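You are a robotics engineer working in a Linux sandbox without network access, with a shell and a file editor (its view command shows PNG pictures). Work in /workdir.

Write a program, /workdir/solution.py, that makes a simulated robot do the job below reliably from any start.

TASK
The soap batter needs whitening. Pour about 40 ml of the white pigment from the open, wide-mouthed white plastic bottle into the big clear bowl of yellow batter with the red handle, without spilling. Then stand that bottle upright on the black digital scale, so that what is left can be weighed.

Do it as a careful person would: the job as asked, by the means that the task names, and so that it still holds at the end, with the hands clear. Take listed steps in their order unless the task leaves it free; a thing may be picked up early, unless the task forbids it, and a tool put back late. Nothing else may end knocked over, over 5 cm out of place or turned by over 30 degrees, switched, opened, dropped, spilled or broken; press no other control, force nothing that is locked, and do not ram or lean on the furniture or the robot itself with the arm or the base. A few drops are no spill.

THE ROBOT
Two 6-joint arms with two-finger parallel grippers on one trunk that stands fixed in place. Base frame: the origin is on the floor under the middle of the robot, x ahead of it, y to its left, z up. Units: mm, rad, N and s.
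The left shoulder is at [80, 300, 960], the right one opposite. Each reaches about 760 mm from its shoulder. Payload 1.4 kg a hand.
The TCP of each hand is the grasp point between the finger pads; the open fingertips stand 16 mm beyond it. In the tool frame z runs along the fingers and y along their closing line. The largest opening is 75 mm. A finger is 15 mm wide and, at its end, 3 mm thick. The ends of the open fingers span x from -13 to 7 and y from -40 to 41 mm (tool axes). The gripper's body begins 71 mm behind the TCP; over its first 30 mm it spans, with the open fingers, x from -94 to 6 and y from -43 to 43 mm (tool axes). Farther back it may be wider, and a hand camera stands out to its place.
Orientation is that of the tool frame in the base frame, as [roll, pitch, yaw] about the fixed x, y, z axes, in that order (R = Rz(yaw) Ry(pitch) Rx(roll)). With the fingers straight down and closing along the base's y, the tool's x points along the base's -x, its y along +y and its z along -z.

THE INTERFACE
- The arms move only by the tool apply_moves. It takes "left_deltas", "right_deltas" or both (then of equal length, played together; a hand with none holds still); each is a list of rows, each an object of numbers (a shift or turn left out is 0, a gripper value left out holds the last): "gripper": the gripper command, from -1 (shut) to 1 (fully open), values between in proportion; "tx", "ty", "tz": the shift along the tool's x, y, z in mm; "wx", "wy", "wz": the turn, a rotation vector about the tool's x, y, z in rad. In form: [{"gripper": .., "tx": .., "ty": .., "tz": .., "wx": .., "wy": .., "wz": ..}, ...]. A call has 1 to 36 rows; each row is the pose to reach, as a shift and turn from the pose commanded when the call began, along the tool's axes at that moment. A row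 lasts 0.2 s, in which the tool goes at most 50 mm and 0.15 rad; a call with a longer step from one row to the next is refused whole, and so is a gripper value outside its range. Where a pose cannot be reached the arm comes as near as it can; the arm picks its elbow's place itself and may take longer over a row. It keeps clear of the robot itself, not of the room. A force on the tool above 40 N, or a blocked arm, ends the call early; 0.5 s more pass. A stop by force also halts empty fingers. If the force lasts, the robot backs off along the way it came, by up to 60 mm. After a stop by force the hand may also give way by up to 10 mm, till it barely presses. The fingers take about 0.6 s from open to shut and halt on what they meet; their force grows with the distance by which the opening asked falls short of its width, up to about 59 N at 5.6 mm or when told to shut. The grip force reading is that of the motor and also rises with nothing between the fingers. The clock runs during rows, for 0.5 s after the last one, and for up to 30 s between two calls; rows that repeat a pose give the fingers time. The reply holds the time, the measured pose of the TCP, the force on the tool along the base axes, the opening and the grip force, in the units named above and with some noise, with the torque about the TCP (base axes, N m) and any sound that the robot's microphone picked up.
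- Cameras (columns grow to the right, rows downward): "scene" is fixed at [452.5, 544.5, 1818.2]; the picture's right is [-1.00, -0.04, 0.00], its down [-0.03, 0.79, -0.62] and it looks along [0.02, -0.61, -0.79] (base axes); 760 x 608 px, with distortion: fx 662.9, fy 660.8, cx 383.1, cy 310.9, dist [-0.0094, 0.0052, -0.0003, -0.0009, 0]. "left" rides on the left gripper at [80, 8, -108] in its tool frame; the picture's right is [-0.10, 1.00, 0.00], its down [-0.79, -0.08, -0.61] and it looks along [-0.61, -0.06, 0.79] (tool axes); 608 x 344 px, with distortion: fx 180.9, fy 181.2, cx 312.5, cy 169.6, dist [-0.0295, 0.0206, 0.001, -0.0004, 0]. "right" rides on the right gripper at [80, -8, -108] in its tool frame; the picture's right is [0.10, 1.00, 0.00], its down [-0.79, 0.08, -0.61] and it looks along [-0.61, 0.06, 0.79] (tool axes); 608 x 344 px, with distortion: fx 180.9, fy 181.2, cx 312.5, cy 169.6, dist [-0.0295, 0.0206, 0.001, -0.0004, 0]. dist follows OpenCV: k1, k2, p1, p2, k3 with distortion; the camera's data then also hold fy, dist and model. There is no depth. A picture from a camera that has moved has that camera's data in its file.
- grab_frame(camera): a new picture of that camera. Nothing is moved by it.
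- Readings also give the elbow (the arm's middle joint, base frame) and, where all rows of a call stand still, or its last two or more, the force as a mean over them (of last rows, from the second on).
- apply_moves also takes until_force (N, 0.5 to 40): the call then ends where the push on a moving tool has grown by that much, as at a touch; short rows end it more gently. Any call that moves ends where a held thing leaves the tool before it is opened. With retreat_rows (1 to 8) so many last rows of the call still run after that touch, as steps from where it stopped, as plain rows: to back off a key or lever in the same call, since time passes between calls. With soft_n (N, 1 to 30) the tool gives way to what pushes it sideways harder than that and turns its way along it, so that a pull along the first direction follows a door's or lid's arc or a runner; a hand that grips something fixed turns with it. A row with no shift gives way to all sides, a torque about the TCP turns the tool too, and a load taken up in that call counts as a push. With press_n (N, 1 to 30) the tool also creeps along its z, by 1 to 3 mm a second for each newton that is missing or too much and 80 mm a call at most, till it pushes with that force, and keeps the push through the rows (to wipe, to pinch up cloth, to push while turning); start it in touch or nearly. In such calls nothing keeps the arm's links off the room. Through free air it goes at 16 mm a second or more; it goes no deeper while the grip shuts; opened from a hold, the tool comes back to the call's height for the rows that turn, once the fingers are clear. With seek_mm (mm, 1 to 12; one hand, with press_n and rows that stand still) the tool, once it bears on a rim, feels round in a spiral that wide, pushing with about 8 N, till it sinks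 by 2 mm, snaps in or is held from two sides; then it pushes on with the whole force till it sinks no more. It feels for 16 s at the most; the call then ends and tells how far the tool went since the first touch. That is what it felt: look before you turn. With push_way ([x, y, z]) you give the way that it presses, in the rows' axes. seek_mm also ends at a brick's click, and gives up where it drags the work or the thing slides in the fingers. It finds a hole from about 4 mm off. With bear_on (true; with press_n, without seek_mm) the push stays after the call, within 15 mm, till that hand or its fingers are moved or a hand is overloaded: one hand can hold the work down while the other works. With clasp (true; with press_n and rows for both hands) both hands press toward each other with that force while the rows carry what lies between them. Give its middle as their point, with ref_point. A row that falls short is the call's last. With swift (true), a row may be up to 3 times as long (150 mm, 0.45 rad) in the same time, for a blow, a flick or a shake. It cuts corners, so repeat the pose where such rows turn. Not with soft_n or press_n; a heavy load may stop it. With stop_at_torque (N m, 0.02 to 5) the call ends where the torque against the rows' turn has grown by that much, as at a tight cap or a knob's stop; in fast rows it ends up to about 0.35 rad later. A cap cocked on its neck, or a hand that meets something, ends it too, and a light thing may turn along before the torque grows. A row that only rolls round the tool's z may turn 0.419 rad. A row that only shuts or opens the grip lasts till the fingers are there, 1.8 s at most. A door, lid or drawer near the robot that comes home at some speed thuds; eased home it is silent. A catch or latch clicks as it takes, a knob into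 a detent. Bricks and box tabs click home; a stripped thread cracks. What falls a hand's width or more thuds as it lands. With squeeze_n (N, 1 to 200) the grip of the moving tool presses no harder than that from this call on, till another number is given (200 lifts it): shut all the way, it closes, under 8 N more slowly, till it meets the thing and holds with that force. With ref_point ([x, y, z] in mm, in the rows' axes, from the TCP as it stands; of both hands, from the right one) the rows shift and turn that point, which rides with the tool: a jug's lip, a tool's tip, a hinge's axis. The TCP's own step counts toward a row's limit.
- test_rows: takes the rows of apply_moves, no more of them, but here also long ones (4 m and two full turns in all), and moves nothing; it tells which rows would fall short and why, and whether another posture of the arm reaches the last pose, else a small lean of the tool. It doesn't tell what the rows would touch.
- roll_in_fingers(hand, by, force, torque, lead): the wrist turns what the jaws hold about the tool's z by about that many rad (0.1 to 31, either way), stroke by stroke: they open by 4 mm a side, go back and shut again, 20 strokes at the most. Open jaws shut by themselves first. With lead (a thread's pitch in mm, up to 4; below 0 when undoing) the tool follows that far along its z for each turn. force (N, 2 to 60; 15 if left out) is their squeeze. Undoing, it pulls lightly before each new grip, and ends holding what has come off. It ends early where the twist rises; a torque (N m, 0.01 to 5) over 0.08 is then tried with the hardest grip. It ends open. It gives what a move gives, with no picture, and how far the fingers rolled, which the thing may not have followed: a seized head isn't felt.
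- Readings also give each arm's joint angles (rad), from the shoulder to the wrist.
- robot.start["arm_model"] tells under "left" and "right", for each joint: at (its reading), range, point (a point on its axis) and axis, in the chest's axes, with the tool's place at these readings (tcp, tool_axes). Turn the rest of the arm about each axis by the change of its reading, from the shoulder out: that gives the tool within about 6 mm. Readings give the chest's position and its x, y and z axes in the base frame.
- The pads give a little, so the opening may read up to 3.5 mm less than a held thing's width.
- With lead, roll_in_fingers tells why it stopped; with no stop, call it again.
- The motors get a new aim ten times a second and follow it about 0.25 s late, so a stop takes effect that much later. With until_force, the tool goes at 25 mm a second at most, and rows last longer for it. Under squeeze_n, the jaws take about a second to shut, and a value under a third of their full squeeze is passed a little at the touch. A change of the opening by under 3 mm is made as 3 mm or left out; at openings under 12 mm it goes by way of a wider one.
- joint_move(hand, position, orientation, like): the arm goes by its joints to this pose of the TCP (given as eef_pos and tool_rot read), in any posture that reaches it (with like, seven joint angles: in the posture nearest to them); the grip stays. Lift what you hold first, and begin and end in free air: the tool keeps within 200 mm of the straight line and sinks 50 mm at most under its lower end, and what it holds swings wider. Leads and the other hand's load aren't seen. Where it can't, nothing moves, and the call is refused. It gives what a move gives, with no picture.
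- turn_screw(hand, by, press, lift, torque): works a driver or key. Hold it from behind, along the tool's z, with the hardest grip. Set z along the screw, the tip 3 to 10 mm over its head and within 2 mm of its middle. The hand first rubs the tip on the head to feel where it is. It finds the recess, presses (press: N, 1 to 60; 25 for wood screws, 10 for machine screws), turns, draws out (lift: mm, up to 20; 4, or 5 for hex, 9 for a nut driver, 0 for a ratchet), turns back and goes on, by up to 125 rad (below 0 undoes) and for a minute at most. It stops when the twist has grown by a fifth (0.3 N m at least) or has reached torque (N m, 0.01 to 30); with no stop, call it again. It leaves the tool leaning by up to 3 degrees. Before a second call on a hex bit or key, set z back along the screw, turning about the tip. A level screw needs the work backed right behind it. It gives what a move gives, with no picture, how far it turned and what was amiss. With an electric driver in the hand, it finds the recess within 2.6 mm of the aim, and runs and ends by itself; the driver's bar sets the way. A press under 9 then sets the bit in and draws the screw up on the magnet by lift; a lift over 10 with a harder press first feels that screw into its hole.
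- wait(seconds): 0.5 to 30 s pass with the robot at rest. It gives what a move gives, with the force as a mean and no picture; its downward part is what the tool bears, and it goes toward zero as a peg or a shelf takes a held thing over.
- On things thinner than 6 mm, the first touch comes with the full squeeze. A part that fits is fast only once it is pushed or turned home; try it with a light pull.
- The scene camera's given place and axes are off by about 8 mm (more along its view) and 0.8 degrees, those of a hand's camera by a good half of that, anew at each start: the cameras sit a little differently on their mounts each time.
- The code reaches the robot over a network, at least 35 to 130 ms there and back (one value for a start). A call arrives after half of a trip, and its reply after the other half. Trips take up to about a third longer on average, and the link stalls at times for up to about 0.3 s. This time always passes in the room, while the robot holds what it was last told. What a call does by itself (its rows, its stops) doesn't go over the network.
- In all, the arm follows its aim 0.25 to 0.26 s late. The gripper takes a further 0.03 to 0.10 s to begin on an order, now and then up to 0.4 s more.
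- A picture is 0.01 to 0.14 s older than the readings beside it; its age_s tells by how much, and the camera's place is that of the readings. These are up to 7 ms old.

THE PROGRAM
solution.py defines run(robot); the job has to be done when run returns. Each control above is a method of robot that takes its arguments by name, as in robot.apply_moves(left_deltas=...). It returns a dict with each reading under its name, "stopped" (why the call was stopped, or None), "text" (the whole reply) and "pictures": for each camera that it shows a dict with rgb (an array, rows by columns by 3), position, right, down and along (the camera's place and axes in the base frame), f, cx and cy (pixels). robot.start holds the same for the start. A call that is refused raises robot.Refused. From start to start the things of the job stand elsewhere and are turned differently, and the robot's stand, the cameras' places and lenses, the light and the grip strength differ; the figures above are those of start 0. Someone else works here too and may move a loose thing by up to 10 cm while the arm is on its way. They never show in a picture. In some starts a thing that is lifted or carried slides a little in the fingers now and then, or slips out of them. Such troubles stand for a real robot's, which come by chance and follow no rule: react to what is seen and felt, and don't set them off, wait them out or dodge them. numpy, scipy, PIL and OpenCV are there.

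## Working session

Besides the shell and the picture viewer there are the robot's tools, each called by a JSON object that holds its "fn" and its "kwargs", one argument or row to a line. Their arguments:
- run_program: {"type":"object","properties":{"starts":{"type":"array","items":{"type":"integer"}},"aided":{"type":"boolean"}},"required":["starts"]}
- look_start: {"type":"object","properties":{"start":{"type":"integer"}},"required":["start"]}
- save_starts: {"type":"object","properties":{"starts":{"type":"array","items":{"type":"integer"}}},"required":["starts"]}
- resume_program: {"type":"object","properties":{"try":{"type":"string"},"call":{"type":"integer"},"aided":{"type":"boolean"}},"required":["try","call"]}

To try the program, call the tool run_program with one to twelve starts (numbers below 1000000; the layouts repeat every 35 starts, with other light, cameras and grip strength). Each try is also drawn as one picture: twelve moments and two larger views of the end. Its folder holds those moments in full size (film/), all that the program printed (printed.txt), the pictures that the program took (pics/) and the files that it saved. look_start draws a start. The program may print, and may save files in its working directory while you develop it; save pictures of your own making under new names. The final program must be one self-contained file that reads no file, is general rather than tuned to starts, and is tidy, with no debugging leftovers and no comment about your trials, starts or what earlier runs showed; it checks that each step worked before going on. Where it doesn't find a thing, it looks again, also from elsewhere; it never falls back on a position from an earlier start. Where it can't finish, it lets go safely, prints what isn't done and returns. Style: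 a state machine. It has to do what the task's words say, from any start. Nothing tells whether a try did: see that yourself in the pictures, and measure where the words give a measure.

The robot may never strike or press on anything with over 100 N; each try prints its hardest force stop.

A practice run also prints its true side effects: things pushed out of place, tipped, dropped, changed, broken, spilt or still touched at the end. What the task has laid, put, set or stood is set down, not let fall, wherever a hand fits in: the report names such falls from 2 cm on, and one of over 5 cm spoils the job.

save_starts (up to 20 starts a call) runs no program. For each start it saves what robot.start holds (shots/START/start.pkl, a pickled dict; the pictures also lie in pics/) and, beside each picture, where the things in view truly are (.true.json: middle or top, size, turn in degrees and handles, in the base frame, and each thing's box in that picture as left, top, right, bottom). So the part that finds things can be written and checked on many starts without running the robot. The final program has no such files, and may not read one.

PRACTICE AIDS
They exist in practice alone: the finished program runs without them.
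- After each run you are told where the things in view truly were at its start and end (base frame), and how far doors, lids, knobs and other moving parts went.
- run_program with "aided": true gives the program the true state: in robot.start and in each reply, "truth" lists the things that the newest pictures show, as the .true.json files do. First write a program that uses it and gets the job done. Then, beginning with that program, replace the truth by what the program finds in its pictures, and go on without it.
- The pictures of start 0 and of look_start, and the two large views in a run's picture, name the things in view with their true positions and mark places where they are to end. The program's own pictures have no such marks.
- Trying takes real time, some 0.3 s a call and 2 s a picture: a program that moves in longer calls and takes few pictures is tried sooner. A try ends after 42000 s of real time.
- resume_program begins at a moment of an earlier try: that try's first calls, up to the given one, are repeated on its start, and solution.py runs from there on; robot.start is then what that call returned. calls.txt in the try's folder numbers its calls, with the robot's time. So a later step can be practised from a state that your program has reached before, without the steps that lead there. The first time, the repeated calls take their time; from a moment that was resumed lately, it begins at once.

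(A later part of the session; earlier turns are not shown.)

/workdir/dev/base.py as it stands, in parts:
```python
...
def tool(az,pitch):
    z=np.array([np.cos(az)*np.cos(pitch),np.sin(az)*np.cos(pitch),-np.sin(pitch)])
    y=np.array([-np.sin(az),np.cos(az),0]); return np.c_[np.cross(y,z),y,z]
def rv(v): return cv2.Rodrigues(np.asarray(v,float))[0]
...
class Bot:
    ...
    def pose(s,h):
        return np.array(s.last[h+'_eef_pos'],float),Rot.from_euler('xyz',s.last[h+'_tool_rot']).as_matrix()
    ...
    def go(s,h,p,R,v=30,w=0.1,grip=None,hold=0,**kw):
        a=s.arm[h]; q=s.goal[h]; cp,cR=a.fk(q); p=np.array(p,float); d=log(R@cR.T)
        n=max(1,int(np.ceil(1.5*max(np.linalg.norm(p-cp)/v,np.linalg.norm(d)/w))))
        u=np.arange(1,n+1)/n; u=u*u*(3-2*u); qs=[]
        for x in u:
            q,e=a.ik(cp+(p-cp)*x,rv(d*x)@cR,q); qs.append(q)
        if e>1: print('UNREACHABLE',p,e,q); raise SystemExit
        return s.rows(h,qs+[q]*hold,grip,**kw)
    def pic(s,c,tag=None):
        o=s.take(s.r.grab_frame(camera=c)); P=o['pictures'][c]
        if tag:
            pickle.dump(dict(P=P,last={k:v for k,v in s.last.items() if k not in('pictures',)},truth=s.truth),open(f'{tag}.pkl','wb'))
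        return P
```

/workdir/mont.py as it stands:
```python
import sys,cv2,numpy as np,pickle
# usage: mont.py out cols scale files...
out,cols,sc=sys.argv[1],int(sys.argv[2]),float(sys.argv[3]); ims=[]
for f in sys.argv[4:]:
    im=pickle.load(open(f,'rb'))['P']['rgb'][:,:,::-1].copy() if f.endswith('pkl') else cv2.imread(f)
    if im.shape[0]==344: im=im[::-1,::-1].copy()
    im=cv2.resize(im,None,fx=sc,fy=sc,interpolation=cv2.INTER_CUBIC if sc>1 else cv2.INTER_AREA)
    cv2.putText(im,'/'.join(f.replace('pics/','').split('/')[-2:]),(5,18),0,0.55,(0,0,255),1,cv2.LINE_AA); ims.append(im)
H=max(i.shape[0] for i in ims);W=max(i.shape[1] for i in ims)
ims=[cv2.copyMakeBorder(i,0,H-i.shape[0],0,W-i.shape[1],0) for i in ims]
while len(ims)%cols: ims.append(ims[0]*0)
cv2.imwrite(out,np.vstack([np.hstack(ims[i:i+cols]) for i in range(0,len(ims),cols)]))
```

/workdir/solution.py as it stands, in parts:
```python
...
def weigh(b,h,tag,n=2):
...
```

{"fn": "run_program", "kwargs": {
  "starts": [0],
  "aided": true
}}

```text
start 0: the program ran to its end; ended at 142 s after 89 calls; force stops 0; side effects: white bottle is still touched; picture: runs/007_start0/film.png
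truly, at the start (base frame, mm): titanium dioxide bottle middle [618.0, 43.0, 975.0], turned 89.0 degrees; batter bowl middle [556.0, -149.0, 965.0], turned -174.0 degrees; digital scale pan top [618.0, 180.0, 918.0], turned -90.0 degrees; digital scale tare button middle [514.0, 125.0, 919.0], slid to -0.0 (shut 0.0, open 2.0); digital scale middle [600.0, 180.0, 909.0], turned -90.0 degrees; nozzle cap middle [600.0, -450.0, 926.0], turned -90.0 degrees
truly, at the end (base frame, mm): titanium dioxide bottle middle [596.0, 182.0, 995.0], turned 92.0 degrees; batter bowl middle [556.0, -149.0, 965.0], turned -174.0 degrees; digital scale pan top [618.0, 180.0, 918.0], turned -90.0 degrees; digital scale middle [600.0, 180.0, 909.0], turned -90.0 degrees; nozzle cap middle [600.0, -450.0, 926.0], turned -90.0 degrees; large measuring jug middle [951.0, -9.0, 967.0], turned -66.0 degrees; fragrance bottle cap middle [948.0, 438.0, 1069.0], turned -90.0 degrees; fragrance bottle middle [948.0, 438.0, 987.0], turned -90.0 degrees
truly, parts that move: digital scale tare button slides from 0 (shut) to 2 (open) mm: -0 at the start, -0 to -0 on the way, -0 at the end
-34.9] op=60.8 ff=54.0  in=[ 34. -14.  -3.] tilt=69
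71 t=89.6 p=[ 580.6  -88.9 1127.5] dp=[ 2.  -3.  -4.9] dR=[-0.   0.5 -0.5] dq=[  1.2 -40.4  -3.9 -67.4  20.2 -36.5] op=60.8 ff=54.2  in=[ 33. -14.  -2.] tilt=71
50 t=95.5 p=[ 577.   -87.2 1128.5] dp=[-1.  -0.4  6.5] dR=[-0.5 -1.3 -0. ] dq=[ -3.2  -9.9 -42.2 -27.6   9.2 -14.6] op=60.8 ff=53.9  in=[ 35. -11.  -3.] tilt=51
weigh 50 [ -61.7 1130.1  -37.7 1127.2] -49.71 [-0.17, -0.04, 0.0] [4.4, -4.3, -0.3]  in=[ 43. -12. -12.] tilt=50
weigh 50 [ -53.6 1124.6  -37.1 1127. ] -45.31 [-0.23, -0.03, -0.06] [2.3, -2.0, -1.8]  in=[ 44. -11. -12.] tilt=50
weigh 50 [ -50.8 1122.4  -36.  1122.7] -43.39 [-0.23, -0.08, -0.01] [-1.1, 1.1, -5.4]  in=[ 44. -11. -12.] tilt=50
high t=114.4 p=[ 630.    36.2 1138.4] dp=[ 2.9 -2.6 -4.6] dR=[ 0.5 -0.3 -0.1] dq=[ -3.3 -39.6 -20.1 -67.2  -2.8   9.6] op=60.5 ff=49.8  in=[51. -4. -9.] tilt=4
lift t=117.6 p=[ 628.1   36.8 1078.6] dp=[ 1.  -2.  15.6] dR=[-1.  -2.4 -0.2] dq=[ -2.4  -7.1 -23.5 -36.4  -0.3   1.4] op=60.5 ff=50.4  in=[ 48.  -4. -10.] tilt=7
weigh less [ -49.7 1070.5  -35.8 1074.2] -42.71 [-0.09, -0.15, -0.01] [2.0, -2.0, -0.5]  in=[49. -2. -9.] tilt=7
weigh less [ -63.8 1069.7  -44.  1071.3] -53.9 [-0.04, -0.16, 0.02] [-1.1, 0.6, -2.6]  in=[ 49.  -3. -10.] tilt=8
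weigh less [ -64.2 1067.8  -40.4 1070.4] -52.3 [-0.06, -0.17, -0.02] [1.0, -0.6, -2.7]  in=[48. -3. -9.] tilt=7
over t=134.7 p=[ 621.7  176.9 1045.7] dp=[ 3.7 -3.1 -3.3] dR=[ 0.1 -0.1 -0.3] dq=[ -4.3 -40.5  -9.5 -58.8  -0.6   2.3] op=60.5 ff=50.1  in=[ 48.  -4. -10.] tilt=9
down t=136.9 p=[ 623.1  177.1 1035.9] dp=[ 5.1 -2.9 11.9] dR=[-0.4 -2.4 -0.2] dq=[ -3.7 -21.   -8.4 -39.2  -1.9   1.6] op=60.5 ff=50.2  in=[ 48.  -4. -10.] tilt=7
unload t=137.7 p=[ 623.   177.  1035.4] dp=[ 5.  -3.  11.4] dR=[-0.3 -2.3 -0.3] dq=[ -3.5 -15.2  -4.  -21.3   0.    3.2] op=60.5 ff=49.7  in=[ 47.  -4. -10.] tilt=7
unload t=138.6 p=[ 623.   177.7 1034.8] dp=[ 5.  -2.3 10.8] dR=[-0.5 -2.6 -0.3] dq=[-1.7 -7.5 -9.1  7.   2.   2.3] op=60.5 ff=49.9  in=[ 46.  -5. -11.] tilt=6
unload t=139.4 p=[ 622.9  177.4 1034.6] dp=[ 4.9 -2.6 10.6] dR=[-0.5 -2.4 -0.2] dq=[-2.2 -2.  -2.2 21.8  1.7  1.3] op=60.5 ff=50.4  in=[ 46.  -4. -11.] tilt=6
unload t=140.1 p=[ 622.6  176.4 1034.2] dp=[ 4.6 -3.6 10.2] dR=[-0.5 -2.3 -0.1] dq=[-5.3  2.8  3.3 35.5 -3.5 -2.1] op=60.5 ff=50.1  in=[ 46.  -3. -11.] tilt=6
open t=142.1 p=[ 620.6  177.  1031.2] dp=[ 2.6 -3.   7.2] dR=[-0.4 -1.5 -0.2] dq=[-3.8  3.4  1.8 22.3  0.8 -1.2] op=74.9 ff=0.1  in=[43. -0. -9.] tilt=6
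```

```bash
cd /workdir; cut -c1-200 runs/007_start0/printed.txt | head -50
```

```text
far t=12.1 p=[ 444.4  123.2 1065.6] dp=[-1.   0.7  2.6] dR=[-0.2 -0.   0.1] dq=[ 1.   6.1  4.1 -8.7  0.3 -3.4] op=74.9 ff=0.1  in=[  2.  -0. 212.] tilt=0
mid t=13.9 p=[ 532.6   83.3 1002.6] dp=[-3.7  2.6 -0.4] dR=[0.1 0.6 0.3] dq=[  0.9  12.5  -8.7 -14.2  -3.5  -4.4] op=74.9 ff=0.1  in=[-16.  -1.  97.] tilt=0
at t=17.7 p=[ 628.9   38.9 1007.4] dp=[-0.9  1.3  4.4] dR=[-0.3 -0.4  0.2] dq=[ 1.5 12.5 -9.5  5.6 -0.3 -3.1] op=74.9 ff=0.1  in=[34. -1.  3.] tilt=0
shut t=19.6 p=[ 628.9   38.3 1007.6] dp=[-0.9  0.7  4.6] dR=[-0.2 -0.4  0. ] dq=[ 0.6 11.5 -7.1  4.1  0.3 -0.6] op=61.6 ff=58.5  in=[35.  1.  2.] tilt=0
lift t=22.2 p=[ 627.6   38.7 1066.8] dp=[ 0.5 -0.1  3.8] dR=[-0.3 -0.8  0.1] dq=[ -0.3 -18.6 -27.  -52.4  -1.8  -0.5] op=61.2 ff=55.9  in=[38.  0.  2.] tilt=2
weigh full [ -68.1 1066.6  -55.6 1070.8] -61.85 [-0.02, -0.07, 0.01] [1.4, 0.4, -2.6]  in=[38.  1.  2.] tilt=2
weigh full [ -64.3 1064.6  -56.6 1065. ] -60.47 [-0.03, -0.1, -0.03] [1.4, 0.3, -3.4]  in=[38. -1.  2.] tilt=2
weigh full [ -65.4 1063.9  -46.2 1068.3] -55.79 [-0.04, -0.11, 0.03] [-0.2, 0.5, -2.6]  in=[38. -1.  2.] tilt=2
high t=38.0 p=[ 630.2   37.3 1136.9] dp=[ 3.1 -1.5 -6.1] dR=[0.2 0.2 0.1] dq=[ -0.9 -41.  -18.4 -73.9  -2.6   1.1] op=61.2 ff=55.3  in=[40. -0.  1.] tilt=14
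50 t=42.6 p=[ 577.3  -85.7 1129.4] dp=[-0.7  1.1  7.4] dR=[-1.2 -0.7 -0.1] dq=[  1.7  -7.9 -34.5 -42.5  20.  -30.3] op=61.2 ff=55.5  in=[ 35. -10.   0.] tilt=50
weigh 50 [ -59.6 1127.4  -44.7 1126.5] -52.17 [-0.18, -0.04, -0.06] [-3.9, 4.4, -7.1]  in=[ 35. -11.  -0.] tilt=50
weigh 50 [ -55.9 1127.9  -42.1 1128.7] -48.98 [-0.12, 0.04, -0.02] [2.8, -1.2, -1.8]  in=[ 34. -11.  -1.] tilt=50
weigh 50 [ -51.7 1124.3  -50.9 1127.1] -51.28 [-0.21, -0.04, -0.03] [-5.0, 4.4, -6.6]  in=[ 37. -11.  -2.] tilt=50
58 t=59.8 p=[ 579.7  -88.2 1111.8] dp=[ 0.9 -2.4 -7.9] dR=[ 0.   0.5 -0.2] dq=[ -0.5 -35.3 -26.  -51.9  18.1 -32.6] op=60.8 ff=53.7  in=[ 36. -11.  -2.] tilt=58
61 t=64.9 p=[ 579.5  -88.  1116.6] dp=[ 0.6 -2.4 -6. ] dR=[ 0.1  0.2 -0.2] dq=[ -1.5 -33.8 -24.9 -49.7  15.  -29.3] op=60.8 ff=53.8  in=[ 35. -12.  -2.] tilt=61
63 t=69.8 p=[ 580.3  -87.7 1118.1] dp=[ 1.4 -2.1 -6.5] dR=[-0.2  0.6 -0.3] dq=[  1.2 -36.6 -15.5 -62.2  21.1 -38.3] op=60.8 ff=53.5  in=[ 36. -13.  -2.] tilt=62
65 t=74.7 p=[ 580.3  -87.1 1122.3] dp=[ 1.4 -1.5 -4.2] dR=[-0.2  0.4 -0.2] dq=[  1.3 -35.  -12.8 -61.9  18.  -36.6] op=60.8 ff=54.4  in=[ 34. -14.  -2.] tilt=65
67 t=79.6 p=[ 581.2  -87.4 1123.7] dp=[ 2.4 -1.8 -4.8] dR=[-0.   0.3 -0.2] dq=[  2.3 -38.7  -9.8 -60.4  18.6 -32.5] op=60.8 ff=54.5  in=[ 35. -13.  -2.] tilt=67
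69 t=84.7 p=[ 580.5  -88.1 1127.2] dp=[ 1.8 -2.3 -3.2] dR=[-0.3  0.1 -0.2] dq=[  0.6 -37.3 -10.2 -55.1  15.8 -34.9] op=60.8 ff=54.0  in=[ 34. -14.  -3.] tilt=69
71 t=89.6 p=[ 580.6  -88.9 1127.5] dp=[ 2.  -3.  -4.9] dR=[-0.   0.5 -0.5] dq=[  1.2 -40.4  -3.9 -67.4  20.2 -36.5] op=60.8 ff=54.2  in=[ 33. -14.  -2.] tilt=71
50 t=95.5 p=[ 577.   -87.2 1128.5] dp=[-1.  -0.4  6.5] dR=[-0.5 -1.3 -0. ] dq=[ -3.2  -9.9 -42.2 -27.6   9.2 -14.6] op=60.8 ff=53.9  in=[ 35. -11.  -3.] tilt=51
weigh 50 [ -61.7 1130.1  -37.7 1127.2] -49.71 [-0.17, -0.04, 0.0] [4.4, -4.3, -0.3]  in=[ 43. -12. -12.] tilt=50
weigh 50 [ -53.6 1124.6  -37.1 1127. ] -45.31 [-0.23, -0.03, -0.06] [2.3, -2.0, -1.8]  in=[ 44. -11. -12.] tilt=50
weigh 50 [ -50.8 1122.4  -36.  1122.7] -43.39 [-0.23, -0.08, -0.01] [-1.1, 1.1, -5.4]  in=[ 44. -11. -12.] tilt=50
high t=114.4 p=[ 630.    36.2 1138.4] dp=[ 2.9 -2.6 -4.6] dR=[ 0.5 -0.3 -0.1] dq=[ -3.3 -39.6 -20.1 -67.2  -2.8   9.6] op=60.5 ff=49.8  in=[51. -4. -9.] tilt=4
lift t=117.6 p=[ 628.1   36.8 1078.6] dp=[ 1.  -2.  15.6] dR=[-1.  -2.4 -0.2] dq=[ -2.4  -7.1 -23.5 -36.4  -0.3   1.4] op=60.5 ff=50.4  in=[ 48.  -4. -10.] tilt=7
weigh less [ -49.7 1070.5  -35.8 1074.2] -42.71 [-0.09, -0.15, -0.01] [2.0, -2.0, -0.5]  in=[49. -2. -9.] tilt=7
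weigh less [ -63.8 1069.7  -44.  1071.3] -53.9 [-0.04, -0.16, 0.02] [-1.1, 0.6, -2.6]  in=[ 49.  -3. -10.] tilt=8
weigh less [ -64.2 1067.8  -40.4 1070.4] -52.3 [-0.06, -0.17, -0.02] [1.0, -0.6, -2.7]  in=[48. -3. -9.] tilt=7
over t=134.7 p=[ 621.7  176.9 1045.7] dp=[ 3.7 -3.1 -3.3] dR=[ 0.1 -0.1 -0.3] dq=[ -4.3 -40.5  -9.5 -58.8  -0.6   2.3] op=60.5 ff=50.1  in=[ 48.  -4. -10.] tilt=9
down t=136.9 p=[ 623.1  177.1 1035.9] dp=[ 5.1 -2.9 11.9] dR=[-0.4 -2.4 -0.2] dq=[ -3.7 -21.   -8.4 -39.2  -1.9   1.6] op=60.5 ff=50.2  in=[ 48.  -4. -10.] tilt=7
unload t=137.7 p=[ 623.   177.  1035.4] dp=[ 5.  -3.  11.4] dR=[-0.3 -2.3 -0.3] dq=[ -3.5 -15.2  -4.  -21.3   0.    3.2] op=60.5 ff=49.7  in=[ 47.  -4. -10.] tilt=7
unload t=138.6 p=[ 623.   177.7 1034.8] dp=[ 5.  -2.3 10.8] dR=[-0.5 -2.6 -0.3] dq=[-1.7 -7.5 -9.1  7.   2.   2.3] op=60.5 ff=49.9  in=[ 46.  -5. -11.] tilt=6
unload t=139.4 p=[ 622.9  177.4 1034.6] dp=[ 4.9 -2.6 10.6] dR=[-0.5 -2.4 -0.2] dq=[-2.2 -2.  -2.2 21.8  1.7  1.3] op=60.5 ff=50.4  in=[ 46.  -4. -11.] tilt=6
unload t=140.1 p=[ 622.6  176.4 1034.2] dp=[ 4.6 -3.6 10.2] dR=[-0.5 -2.3 -0.1] dq=[-5.3  2.8  3.3 35.5 -3.5 -2.1] op=60.5 ff=50.1  in=[ 46.  -3. -11.] tilt=6
open t=142.1 p=[ 620.6  177.  1031.2] dp=[ 2.6 -3.   7.2] dR=[-0.4 -1.5 -0.2] dq=[-3.8  3.4  1.8 22.3  0.8 -1.2] op=74.9 ff=0.1  in=[43. -0. -9.] tilt=6
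```

```bash
cd /workdir; python3 mont.py pics/m.png 3 1 runs/007_start0/{c50,c58,c61,c63,c65,c67,c69,c71,d50,r50,r63w,r65,r67,r67w,r69,r69w,r71,r71w}.pkl;  python3 -c "
import pickle,cv2,numpy as np
im=pickle.load(open('runs/007_start0/d7s.pkl','rb'))['P']['rgb'][:,:,::-1]
im2=pickle.load(open('runs/007_start0/s71.pkl','rb'))['P']['rgb'][:,:,::-1]
cv2.imwrite('pics/m2.png',cv2.resize(np.hstack([im[180:560,200:480],im2[180:560,200:480]]),None,fx=2,fy=2,interpolation=cv2.INTER_CUBIC))"
```

```text
(no output)
```

View /workdir/pics/m.png

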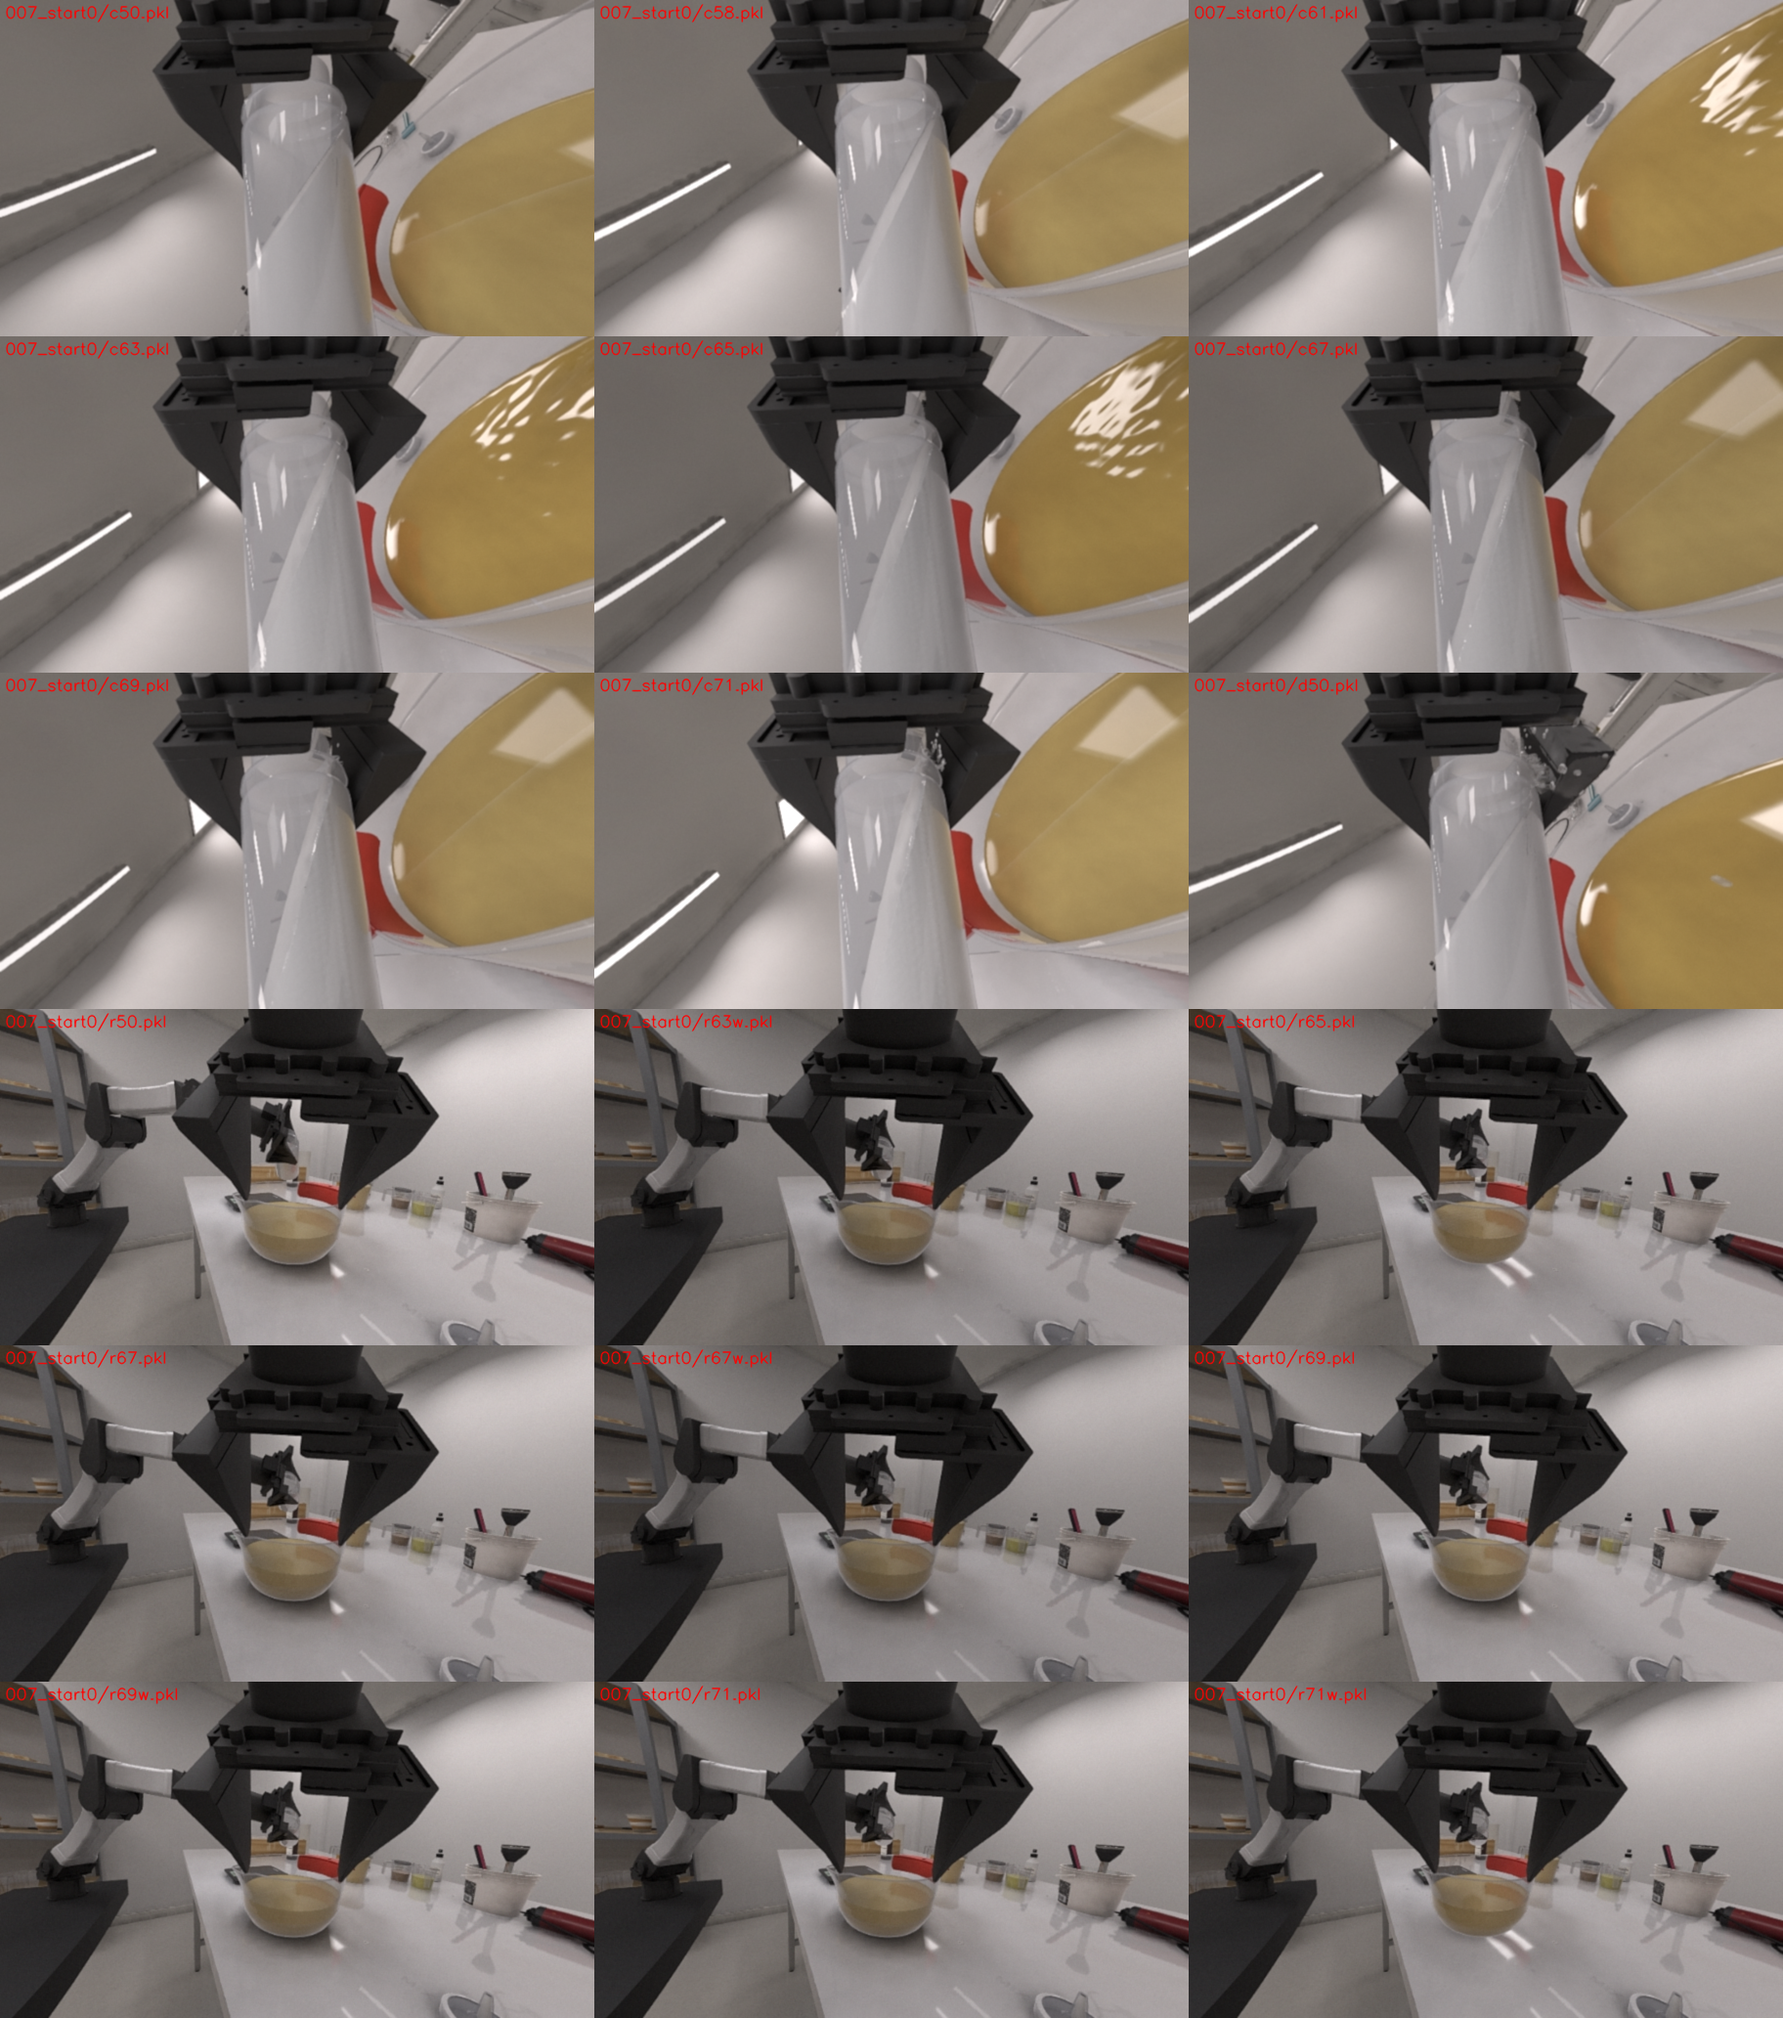

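View /workdir/pics/m2.png

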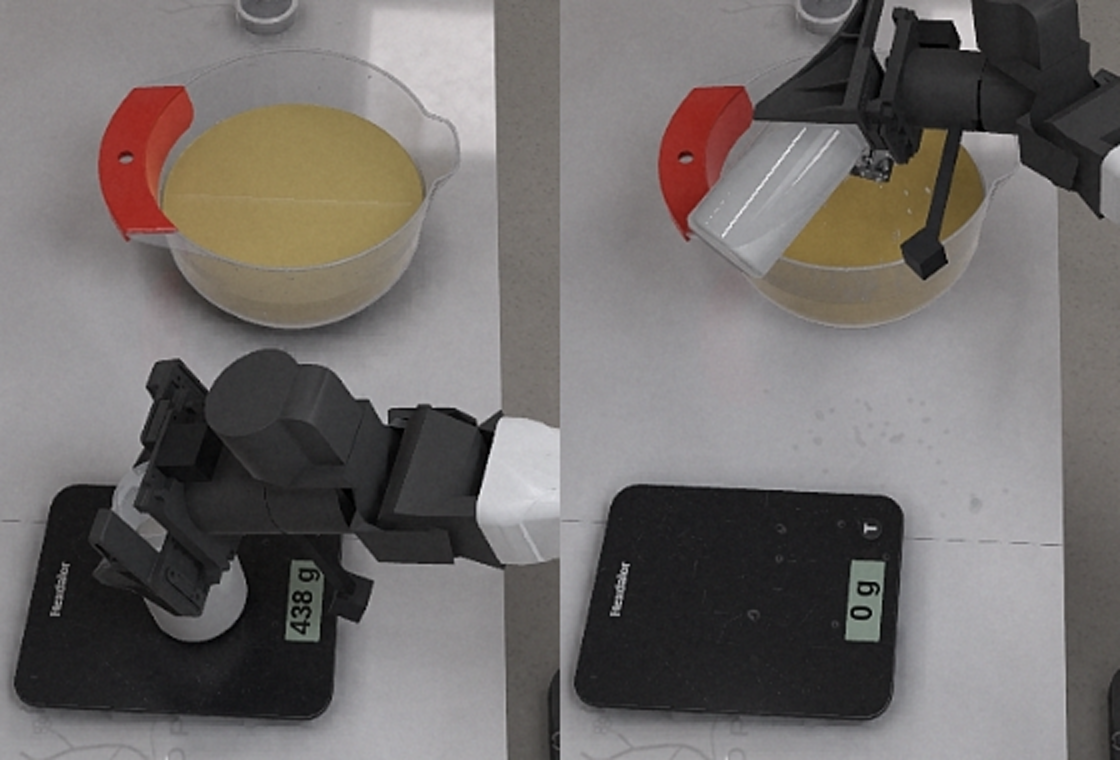

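```bash
cd /workdir
cat > dev/e6.py <<'E'
def run(robot):
    try: run2(robot)
    except SystemExit: pass
def run2(robot):
    b=Bot(robot)
    for hh in ('left','right'):
        p,R=b.pose(hh); b.go(hh,p+[0,0,110],R)
    b.go('right',[380,-250,1120],tool(0.6,0.6))
    b.go('right',[400,-30,1130],tool(1.3,0.66))
    b.go('left',[430,200,1140],tool(0,0.3)); b.go('left',[430,110,1140],tool(0,0.))
    b.pic('right','g0'); b.pic('left','g0l')
    b.go('left',[430,110,1140],tool(0,0.)@rv([0,0,1.57])); b.pic('right','g1')
    b.go('left',[430,110,1140],tool(0,0.)@rv([0,0,-1.57])); b.pic('right','g2')
    b.go('left',[430,110,1140],tool(0,0.),grip=-1); b.pic('right','g3'); b.pic('left','g3l')
    b.go('left',[430,110,1140],tool(0,0.),grip=0,hold=4); b.pic('left','g4l')
    b.go('left',[430,110,1140],tool(0,0.),grip=1,hold=4)
    b.go('right',[380,-250,1120],tool(0.6,0.6))
    B=np.array(b.truth['titanium dioxide bottle']['centre']); az=np.arctan2(B[1]-300,B[0]-60); d=np.array([np.cos(az),np.sin(az),0])
    b.go('left',B-150*d+[0,0,30],tool(az,0.6))
    b.go('left',B-20*d+[0,0,5],tool(az,0.6),v=10); b.pic('left','k0')
E
cat dev/base.py dev/e6.py > solution.py
```

```text
(no output)
```

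{"fn": "run_program", "kwargs": {
  "starts": [0],
  "aided": true
}}

```text
start 0: the program ran to its end; ended at 53 s after 23 calls; force stops 0; side effects: none; picture: runs/008_start0/film.png
truly, at the start (base frame, mm): titanium dioxide bottle middle [618.0, 43.0, 975.0], turned 89.0 degrees; batter bowl middle [556.0, -149.0, 965.0], turned -174.0 degrees; digital scale pan top [618.0, 180.0, 918.0], turned -90.0 degrees; digital scale tare button middle [514.0, 125.0, 919.0], slid to -0.0 (shut 0.0, open 2.0); digital scale middle [600.0, 180.0, 909.0], turned -90.0 degrees; nozzle cap middle [600.0, -450.0, 926.0], turned -90.0 degrees
truly, at the end (base frame, mm): titanium dioxide bottle middle [618.0, 43.0, 975.0], turned 89.0 degrees; batter bowl middle [556.0, -149.0, 965.0], turned -174.0 degrees; digital scale pan top [618.0, 180.0, 918.0], turned -90.0 degrees; digital scale tare button middle [514.0, 125.0, 919.0], slid to -0.0 (shut 0.0, open 2.0); digital scale middle [600.0, 180.0, 909.0], turned -90.0 degrees; large measuring jug middle [951.0, -9.0, 967.0], turned -66.0 degrees; nozzle cap middle [600.0, -450.0, 926.0], turned -90.0 degrees
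truly, parts that move: digital scale tare button slides from 0 (shut) to 2 (open) mm: -0 at the start, -0 to -0 on the way, -0 at the end
```

```bash
cd /workdir; python3 mont.py pics/m.png 2 1.5 runs/008_start0/{g0,g1,g2,k0}.pkl
```

```text
(no output)
```

View /workdir/pics/m.png

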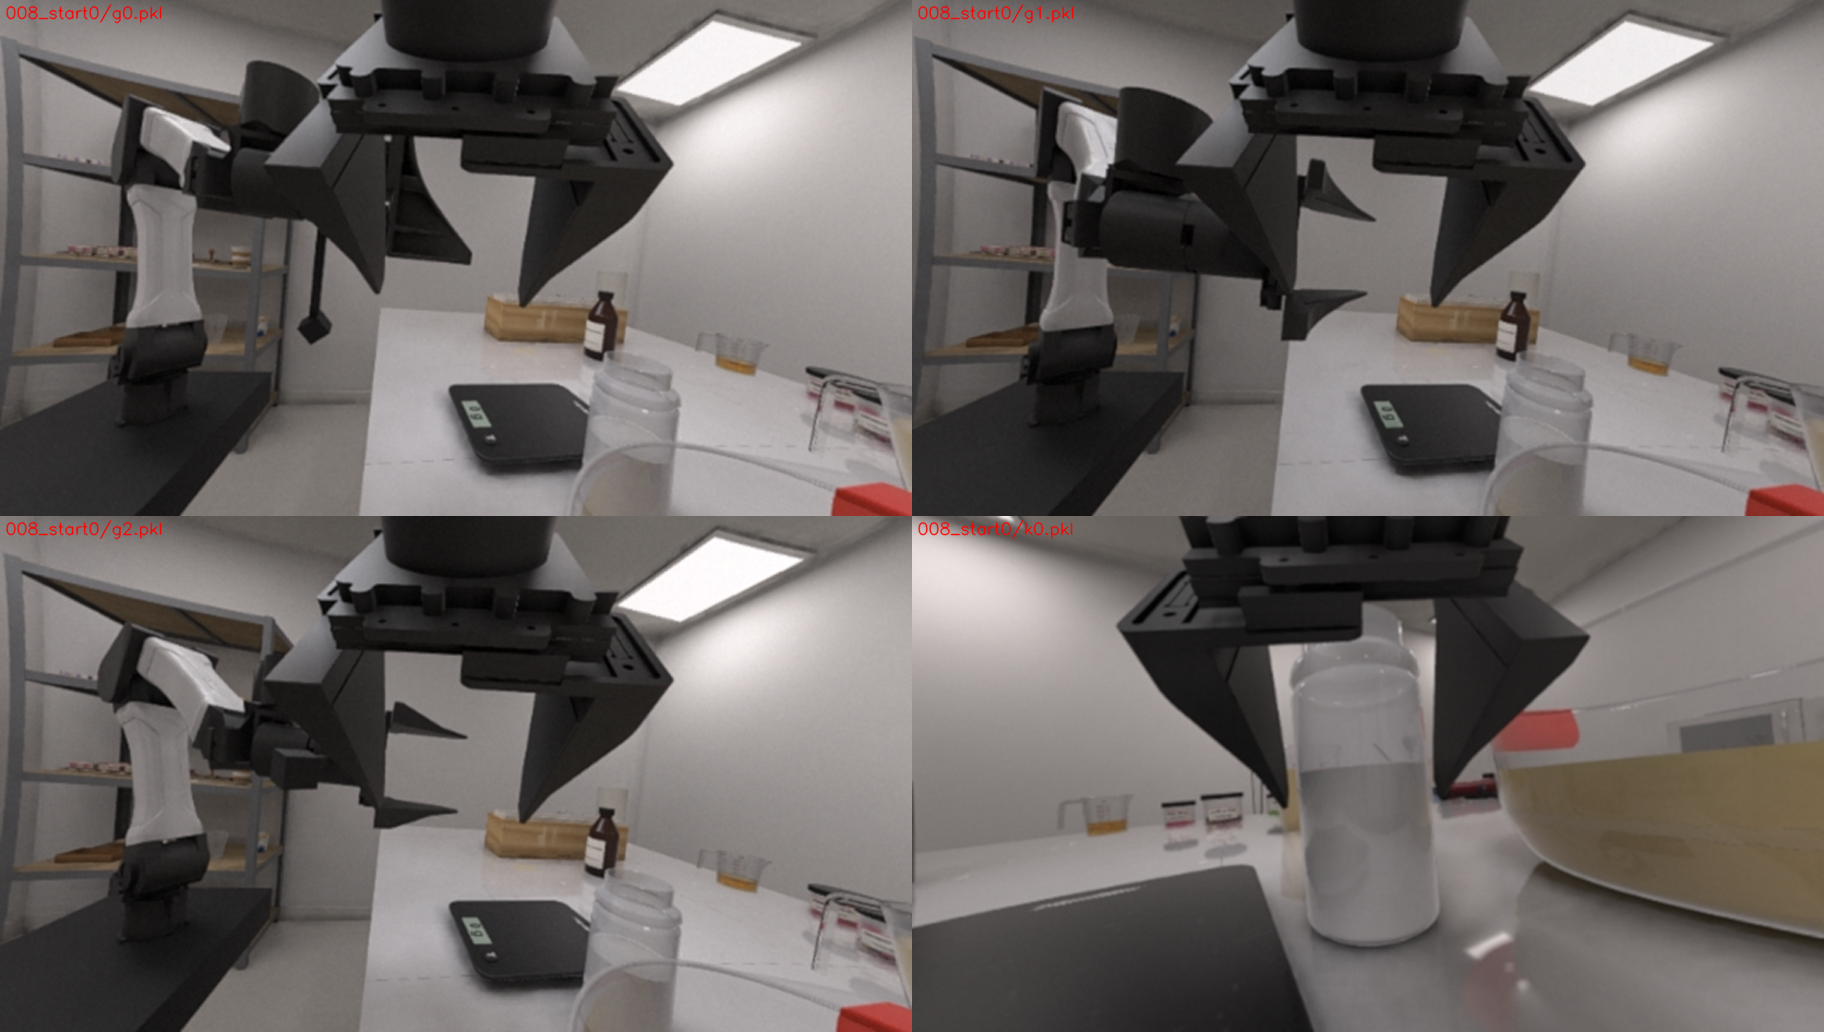

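```bash
cd /workdir; cat > zoom.py <<'E'
import pickle,cv2,numpy as np
def load(f): return pickle.load(open(f,'rb'))
def zoom(f,x0,x1,y0,y1,k,lo=70,hi=200):
    im=load(f)['P']['rgb'][::-1,::-1,::-1][y0:y1,x0:x1].astype(np.float32)
    im=cv2.resize(im,None,fx=k,fy=k,interpolation=cv2.INTER_CUBIC)
    return np.clip((im-lo)*255/(hi-lo),0,255).astype(np.uint8)
if __name__=='__main__':
    cv2.imwrite('pics/m.png',np.hstack([zoom('runs/008_start0/k0.pkl',230,380,40,340,4),zoom('runs/003_start0/b2.pkl',230,380,40,340,4),zoom('runs/005_start0/b5.pkl',230,380,40,340,4)]))
E
python3 zoom.py
```

```text
(no output)
```

View /workdir/pics/m.png

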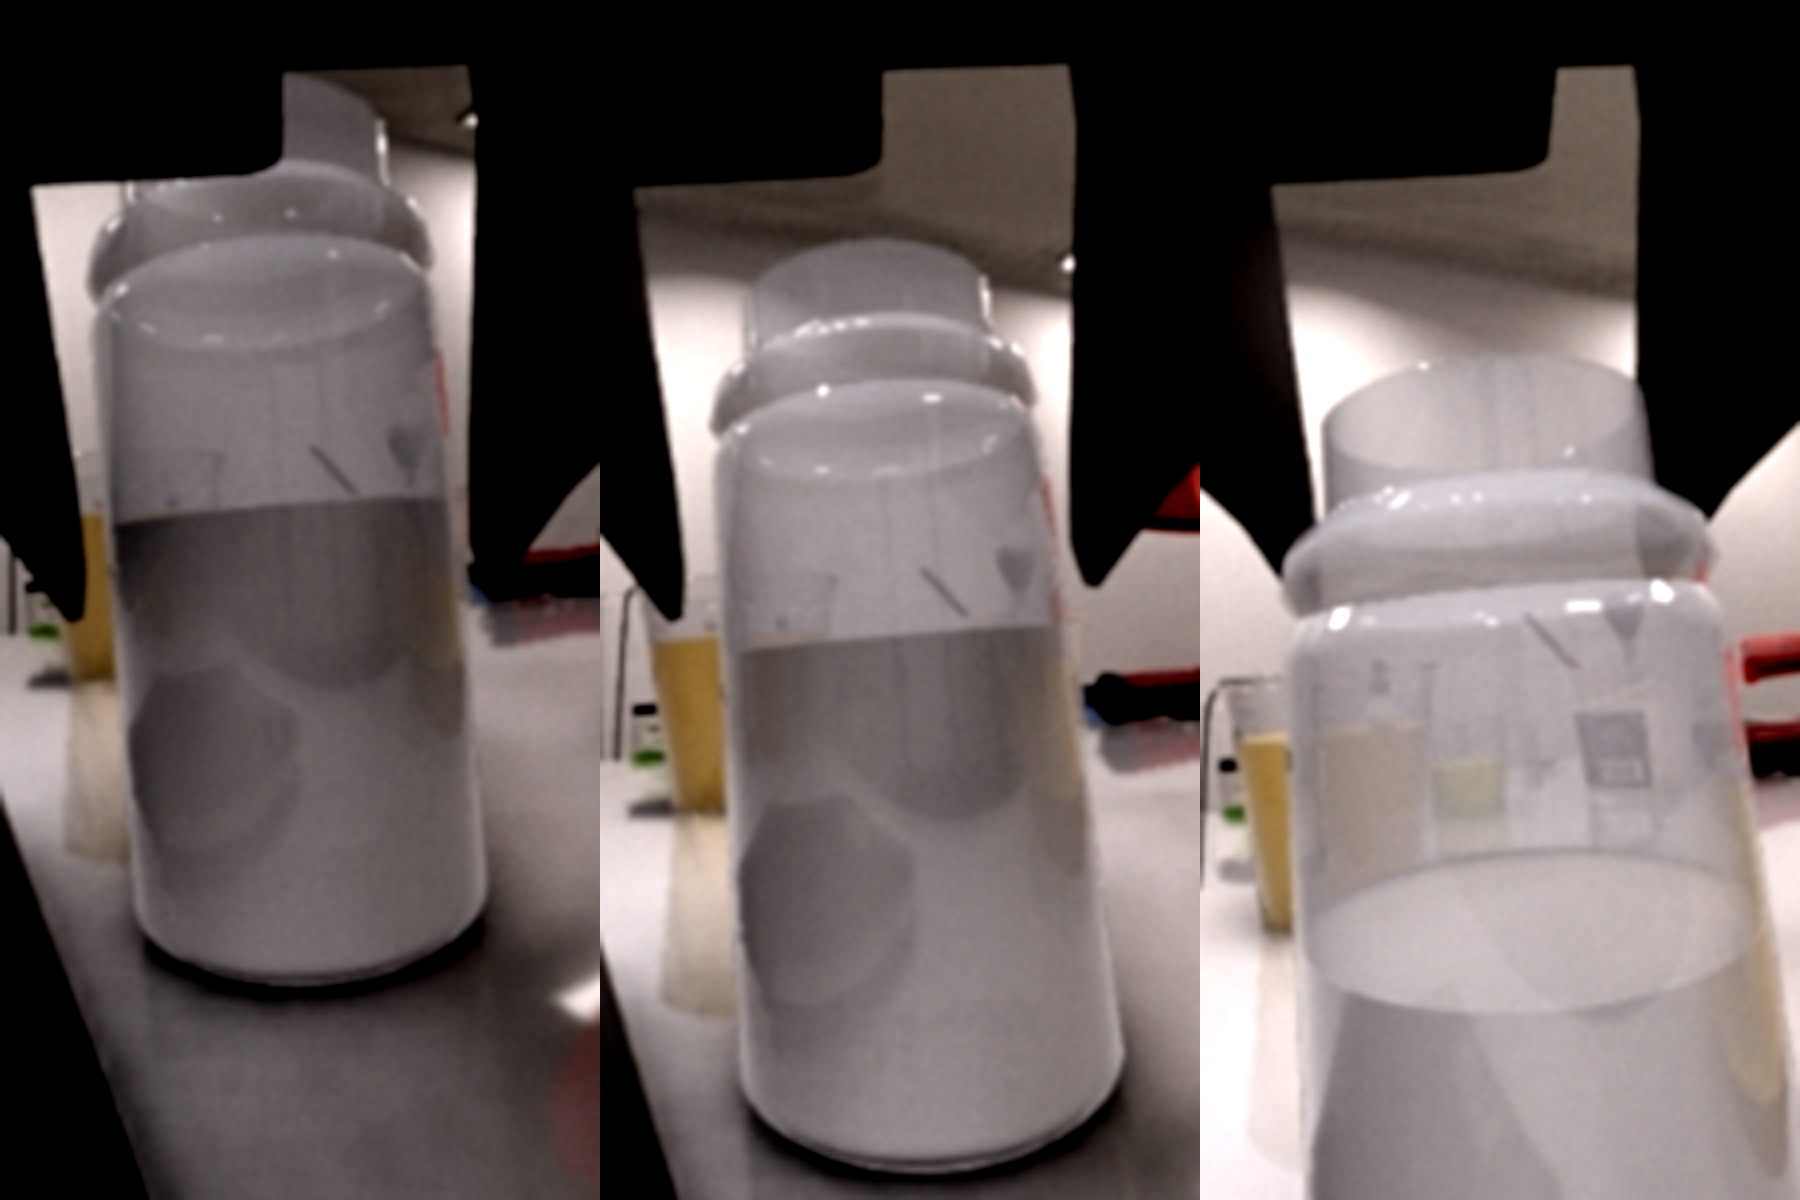

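```bash
cd /workdir; cat > cam.py <<'E'
import numpy as np,cv2,pickle
from scipy.spatial.transform import Rotation as Rot
def load(f): return pickle.load(open(f,'rb'))
def proj(P,X):
    R=np.array([P['right'],P['down'],P['along']]); c=(X-P['position'])@R.T
    return pix(P,c)
def pix(P,c):
    x=c[...,0]/c[...,2]; y=c[...,1]/c[...,2]; k1,k2,p1,p2,k3=P['dist']; r2=x*x+y*y
    s=1+k1*r2+k2*r2*r2
    return np.stack([P['cx']+P['f']*(x*s+2*p1*x*y+p2*(r2+2*x*x)),P['cy']+P['fy']*(y*s+p1*(r2+2*y*y)+2*p2*x*y)],-1)
def pose(L,h): return np.array(L[h+'_eef_pos']),Rot.from_euler('xyz',L[h+'_tool_rot']).as_matrix()
E
python3 - <<'E'
from cam import *
ims=[]
for f,mode in (('g0',0),('g2',1)):
    d=load(f'runs/008_start0/{f}.pkl'); p,R=pose(d['last'],'left')
    z,x=np.meshgrid(np.arange(-160,60,0.25),np.arange(-120,120,0.25))
    X=np.stack([x,0*x-40,z],-1) if mode==0 else np.stack([0*x,x,z],-1)
    uv=proj(d['P'],p+X@R.T).astype(np.float32)
    im=cv2.remap(d['P']['rgb'][:,:,::-1].copy(),uv[...,0],uv[...,1],cv2.INTER_CUBIC)
    im=(255*(im/255.)**0.6).astype(np.uint8)
    for a in range(-160,60,20): cv2.line(im,((a+160)*4,0),((a+160)*4,959),(0,160,0),1); cv2.putText(im,str(a),((a+160)*4,15),0,0.5,(0,0,255))
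    for a in range(-120,120,20): cv2.line(im,(0,(a+120)*4),(879,(a+120)*4),(0,160,0),1); cv2.putText(im,str(a),(840,(a+120)*4),0,0.5,(0,0,255))
    ims.append(im)
cv2.imwrite('pics/m.png',np.hstack(ims))
E
```

```text
(no output)
```

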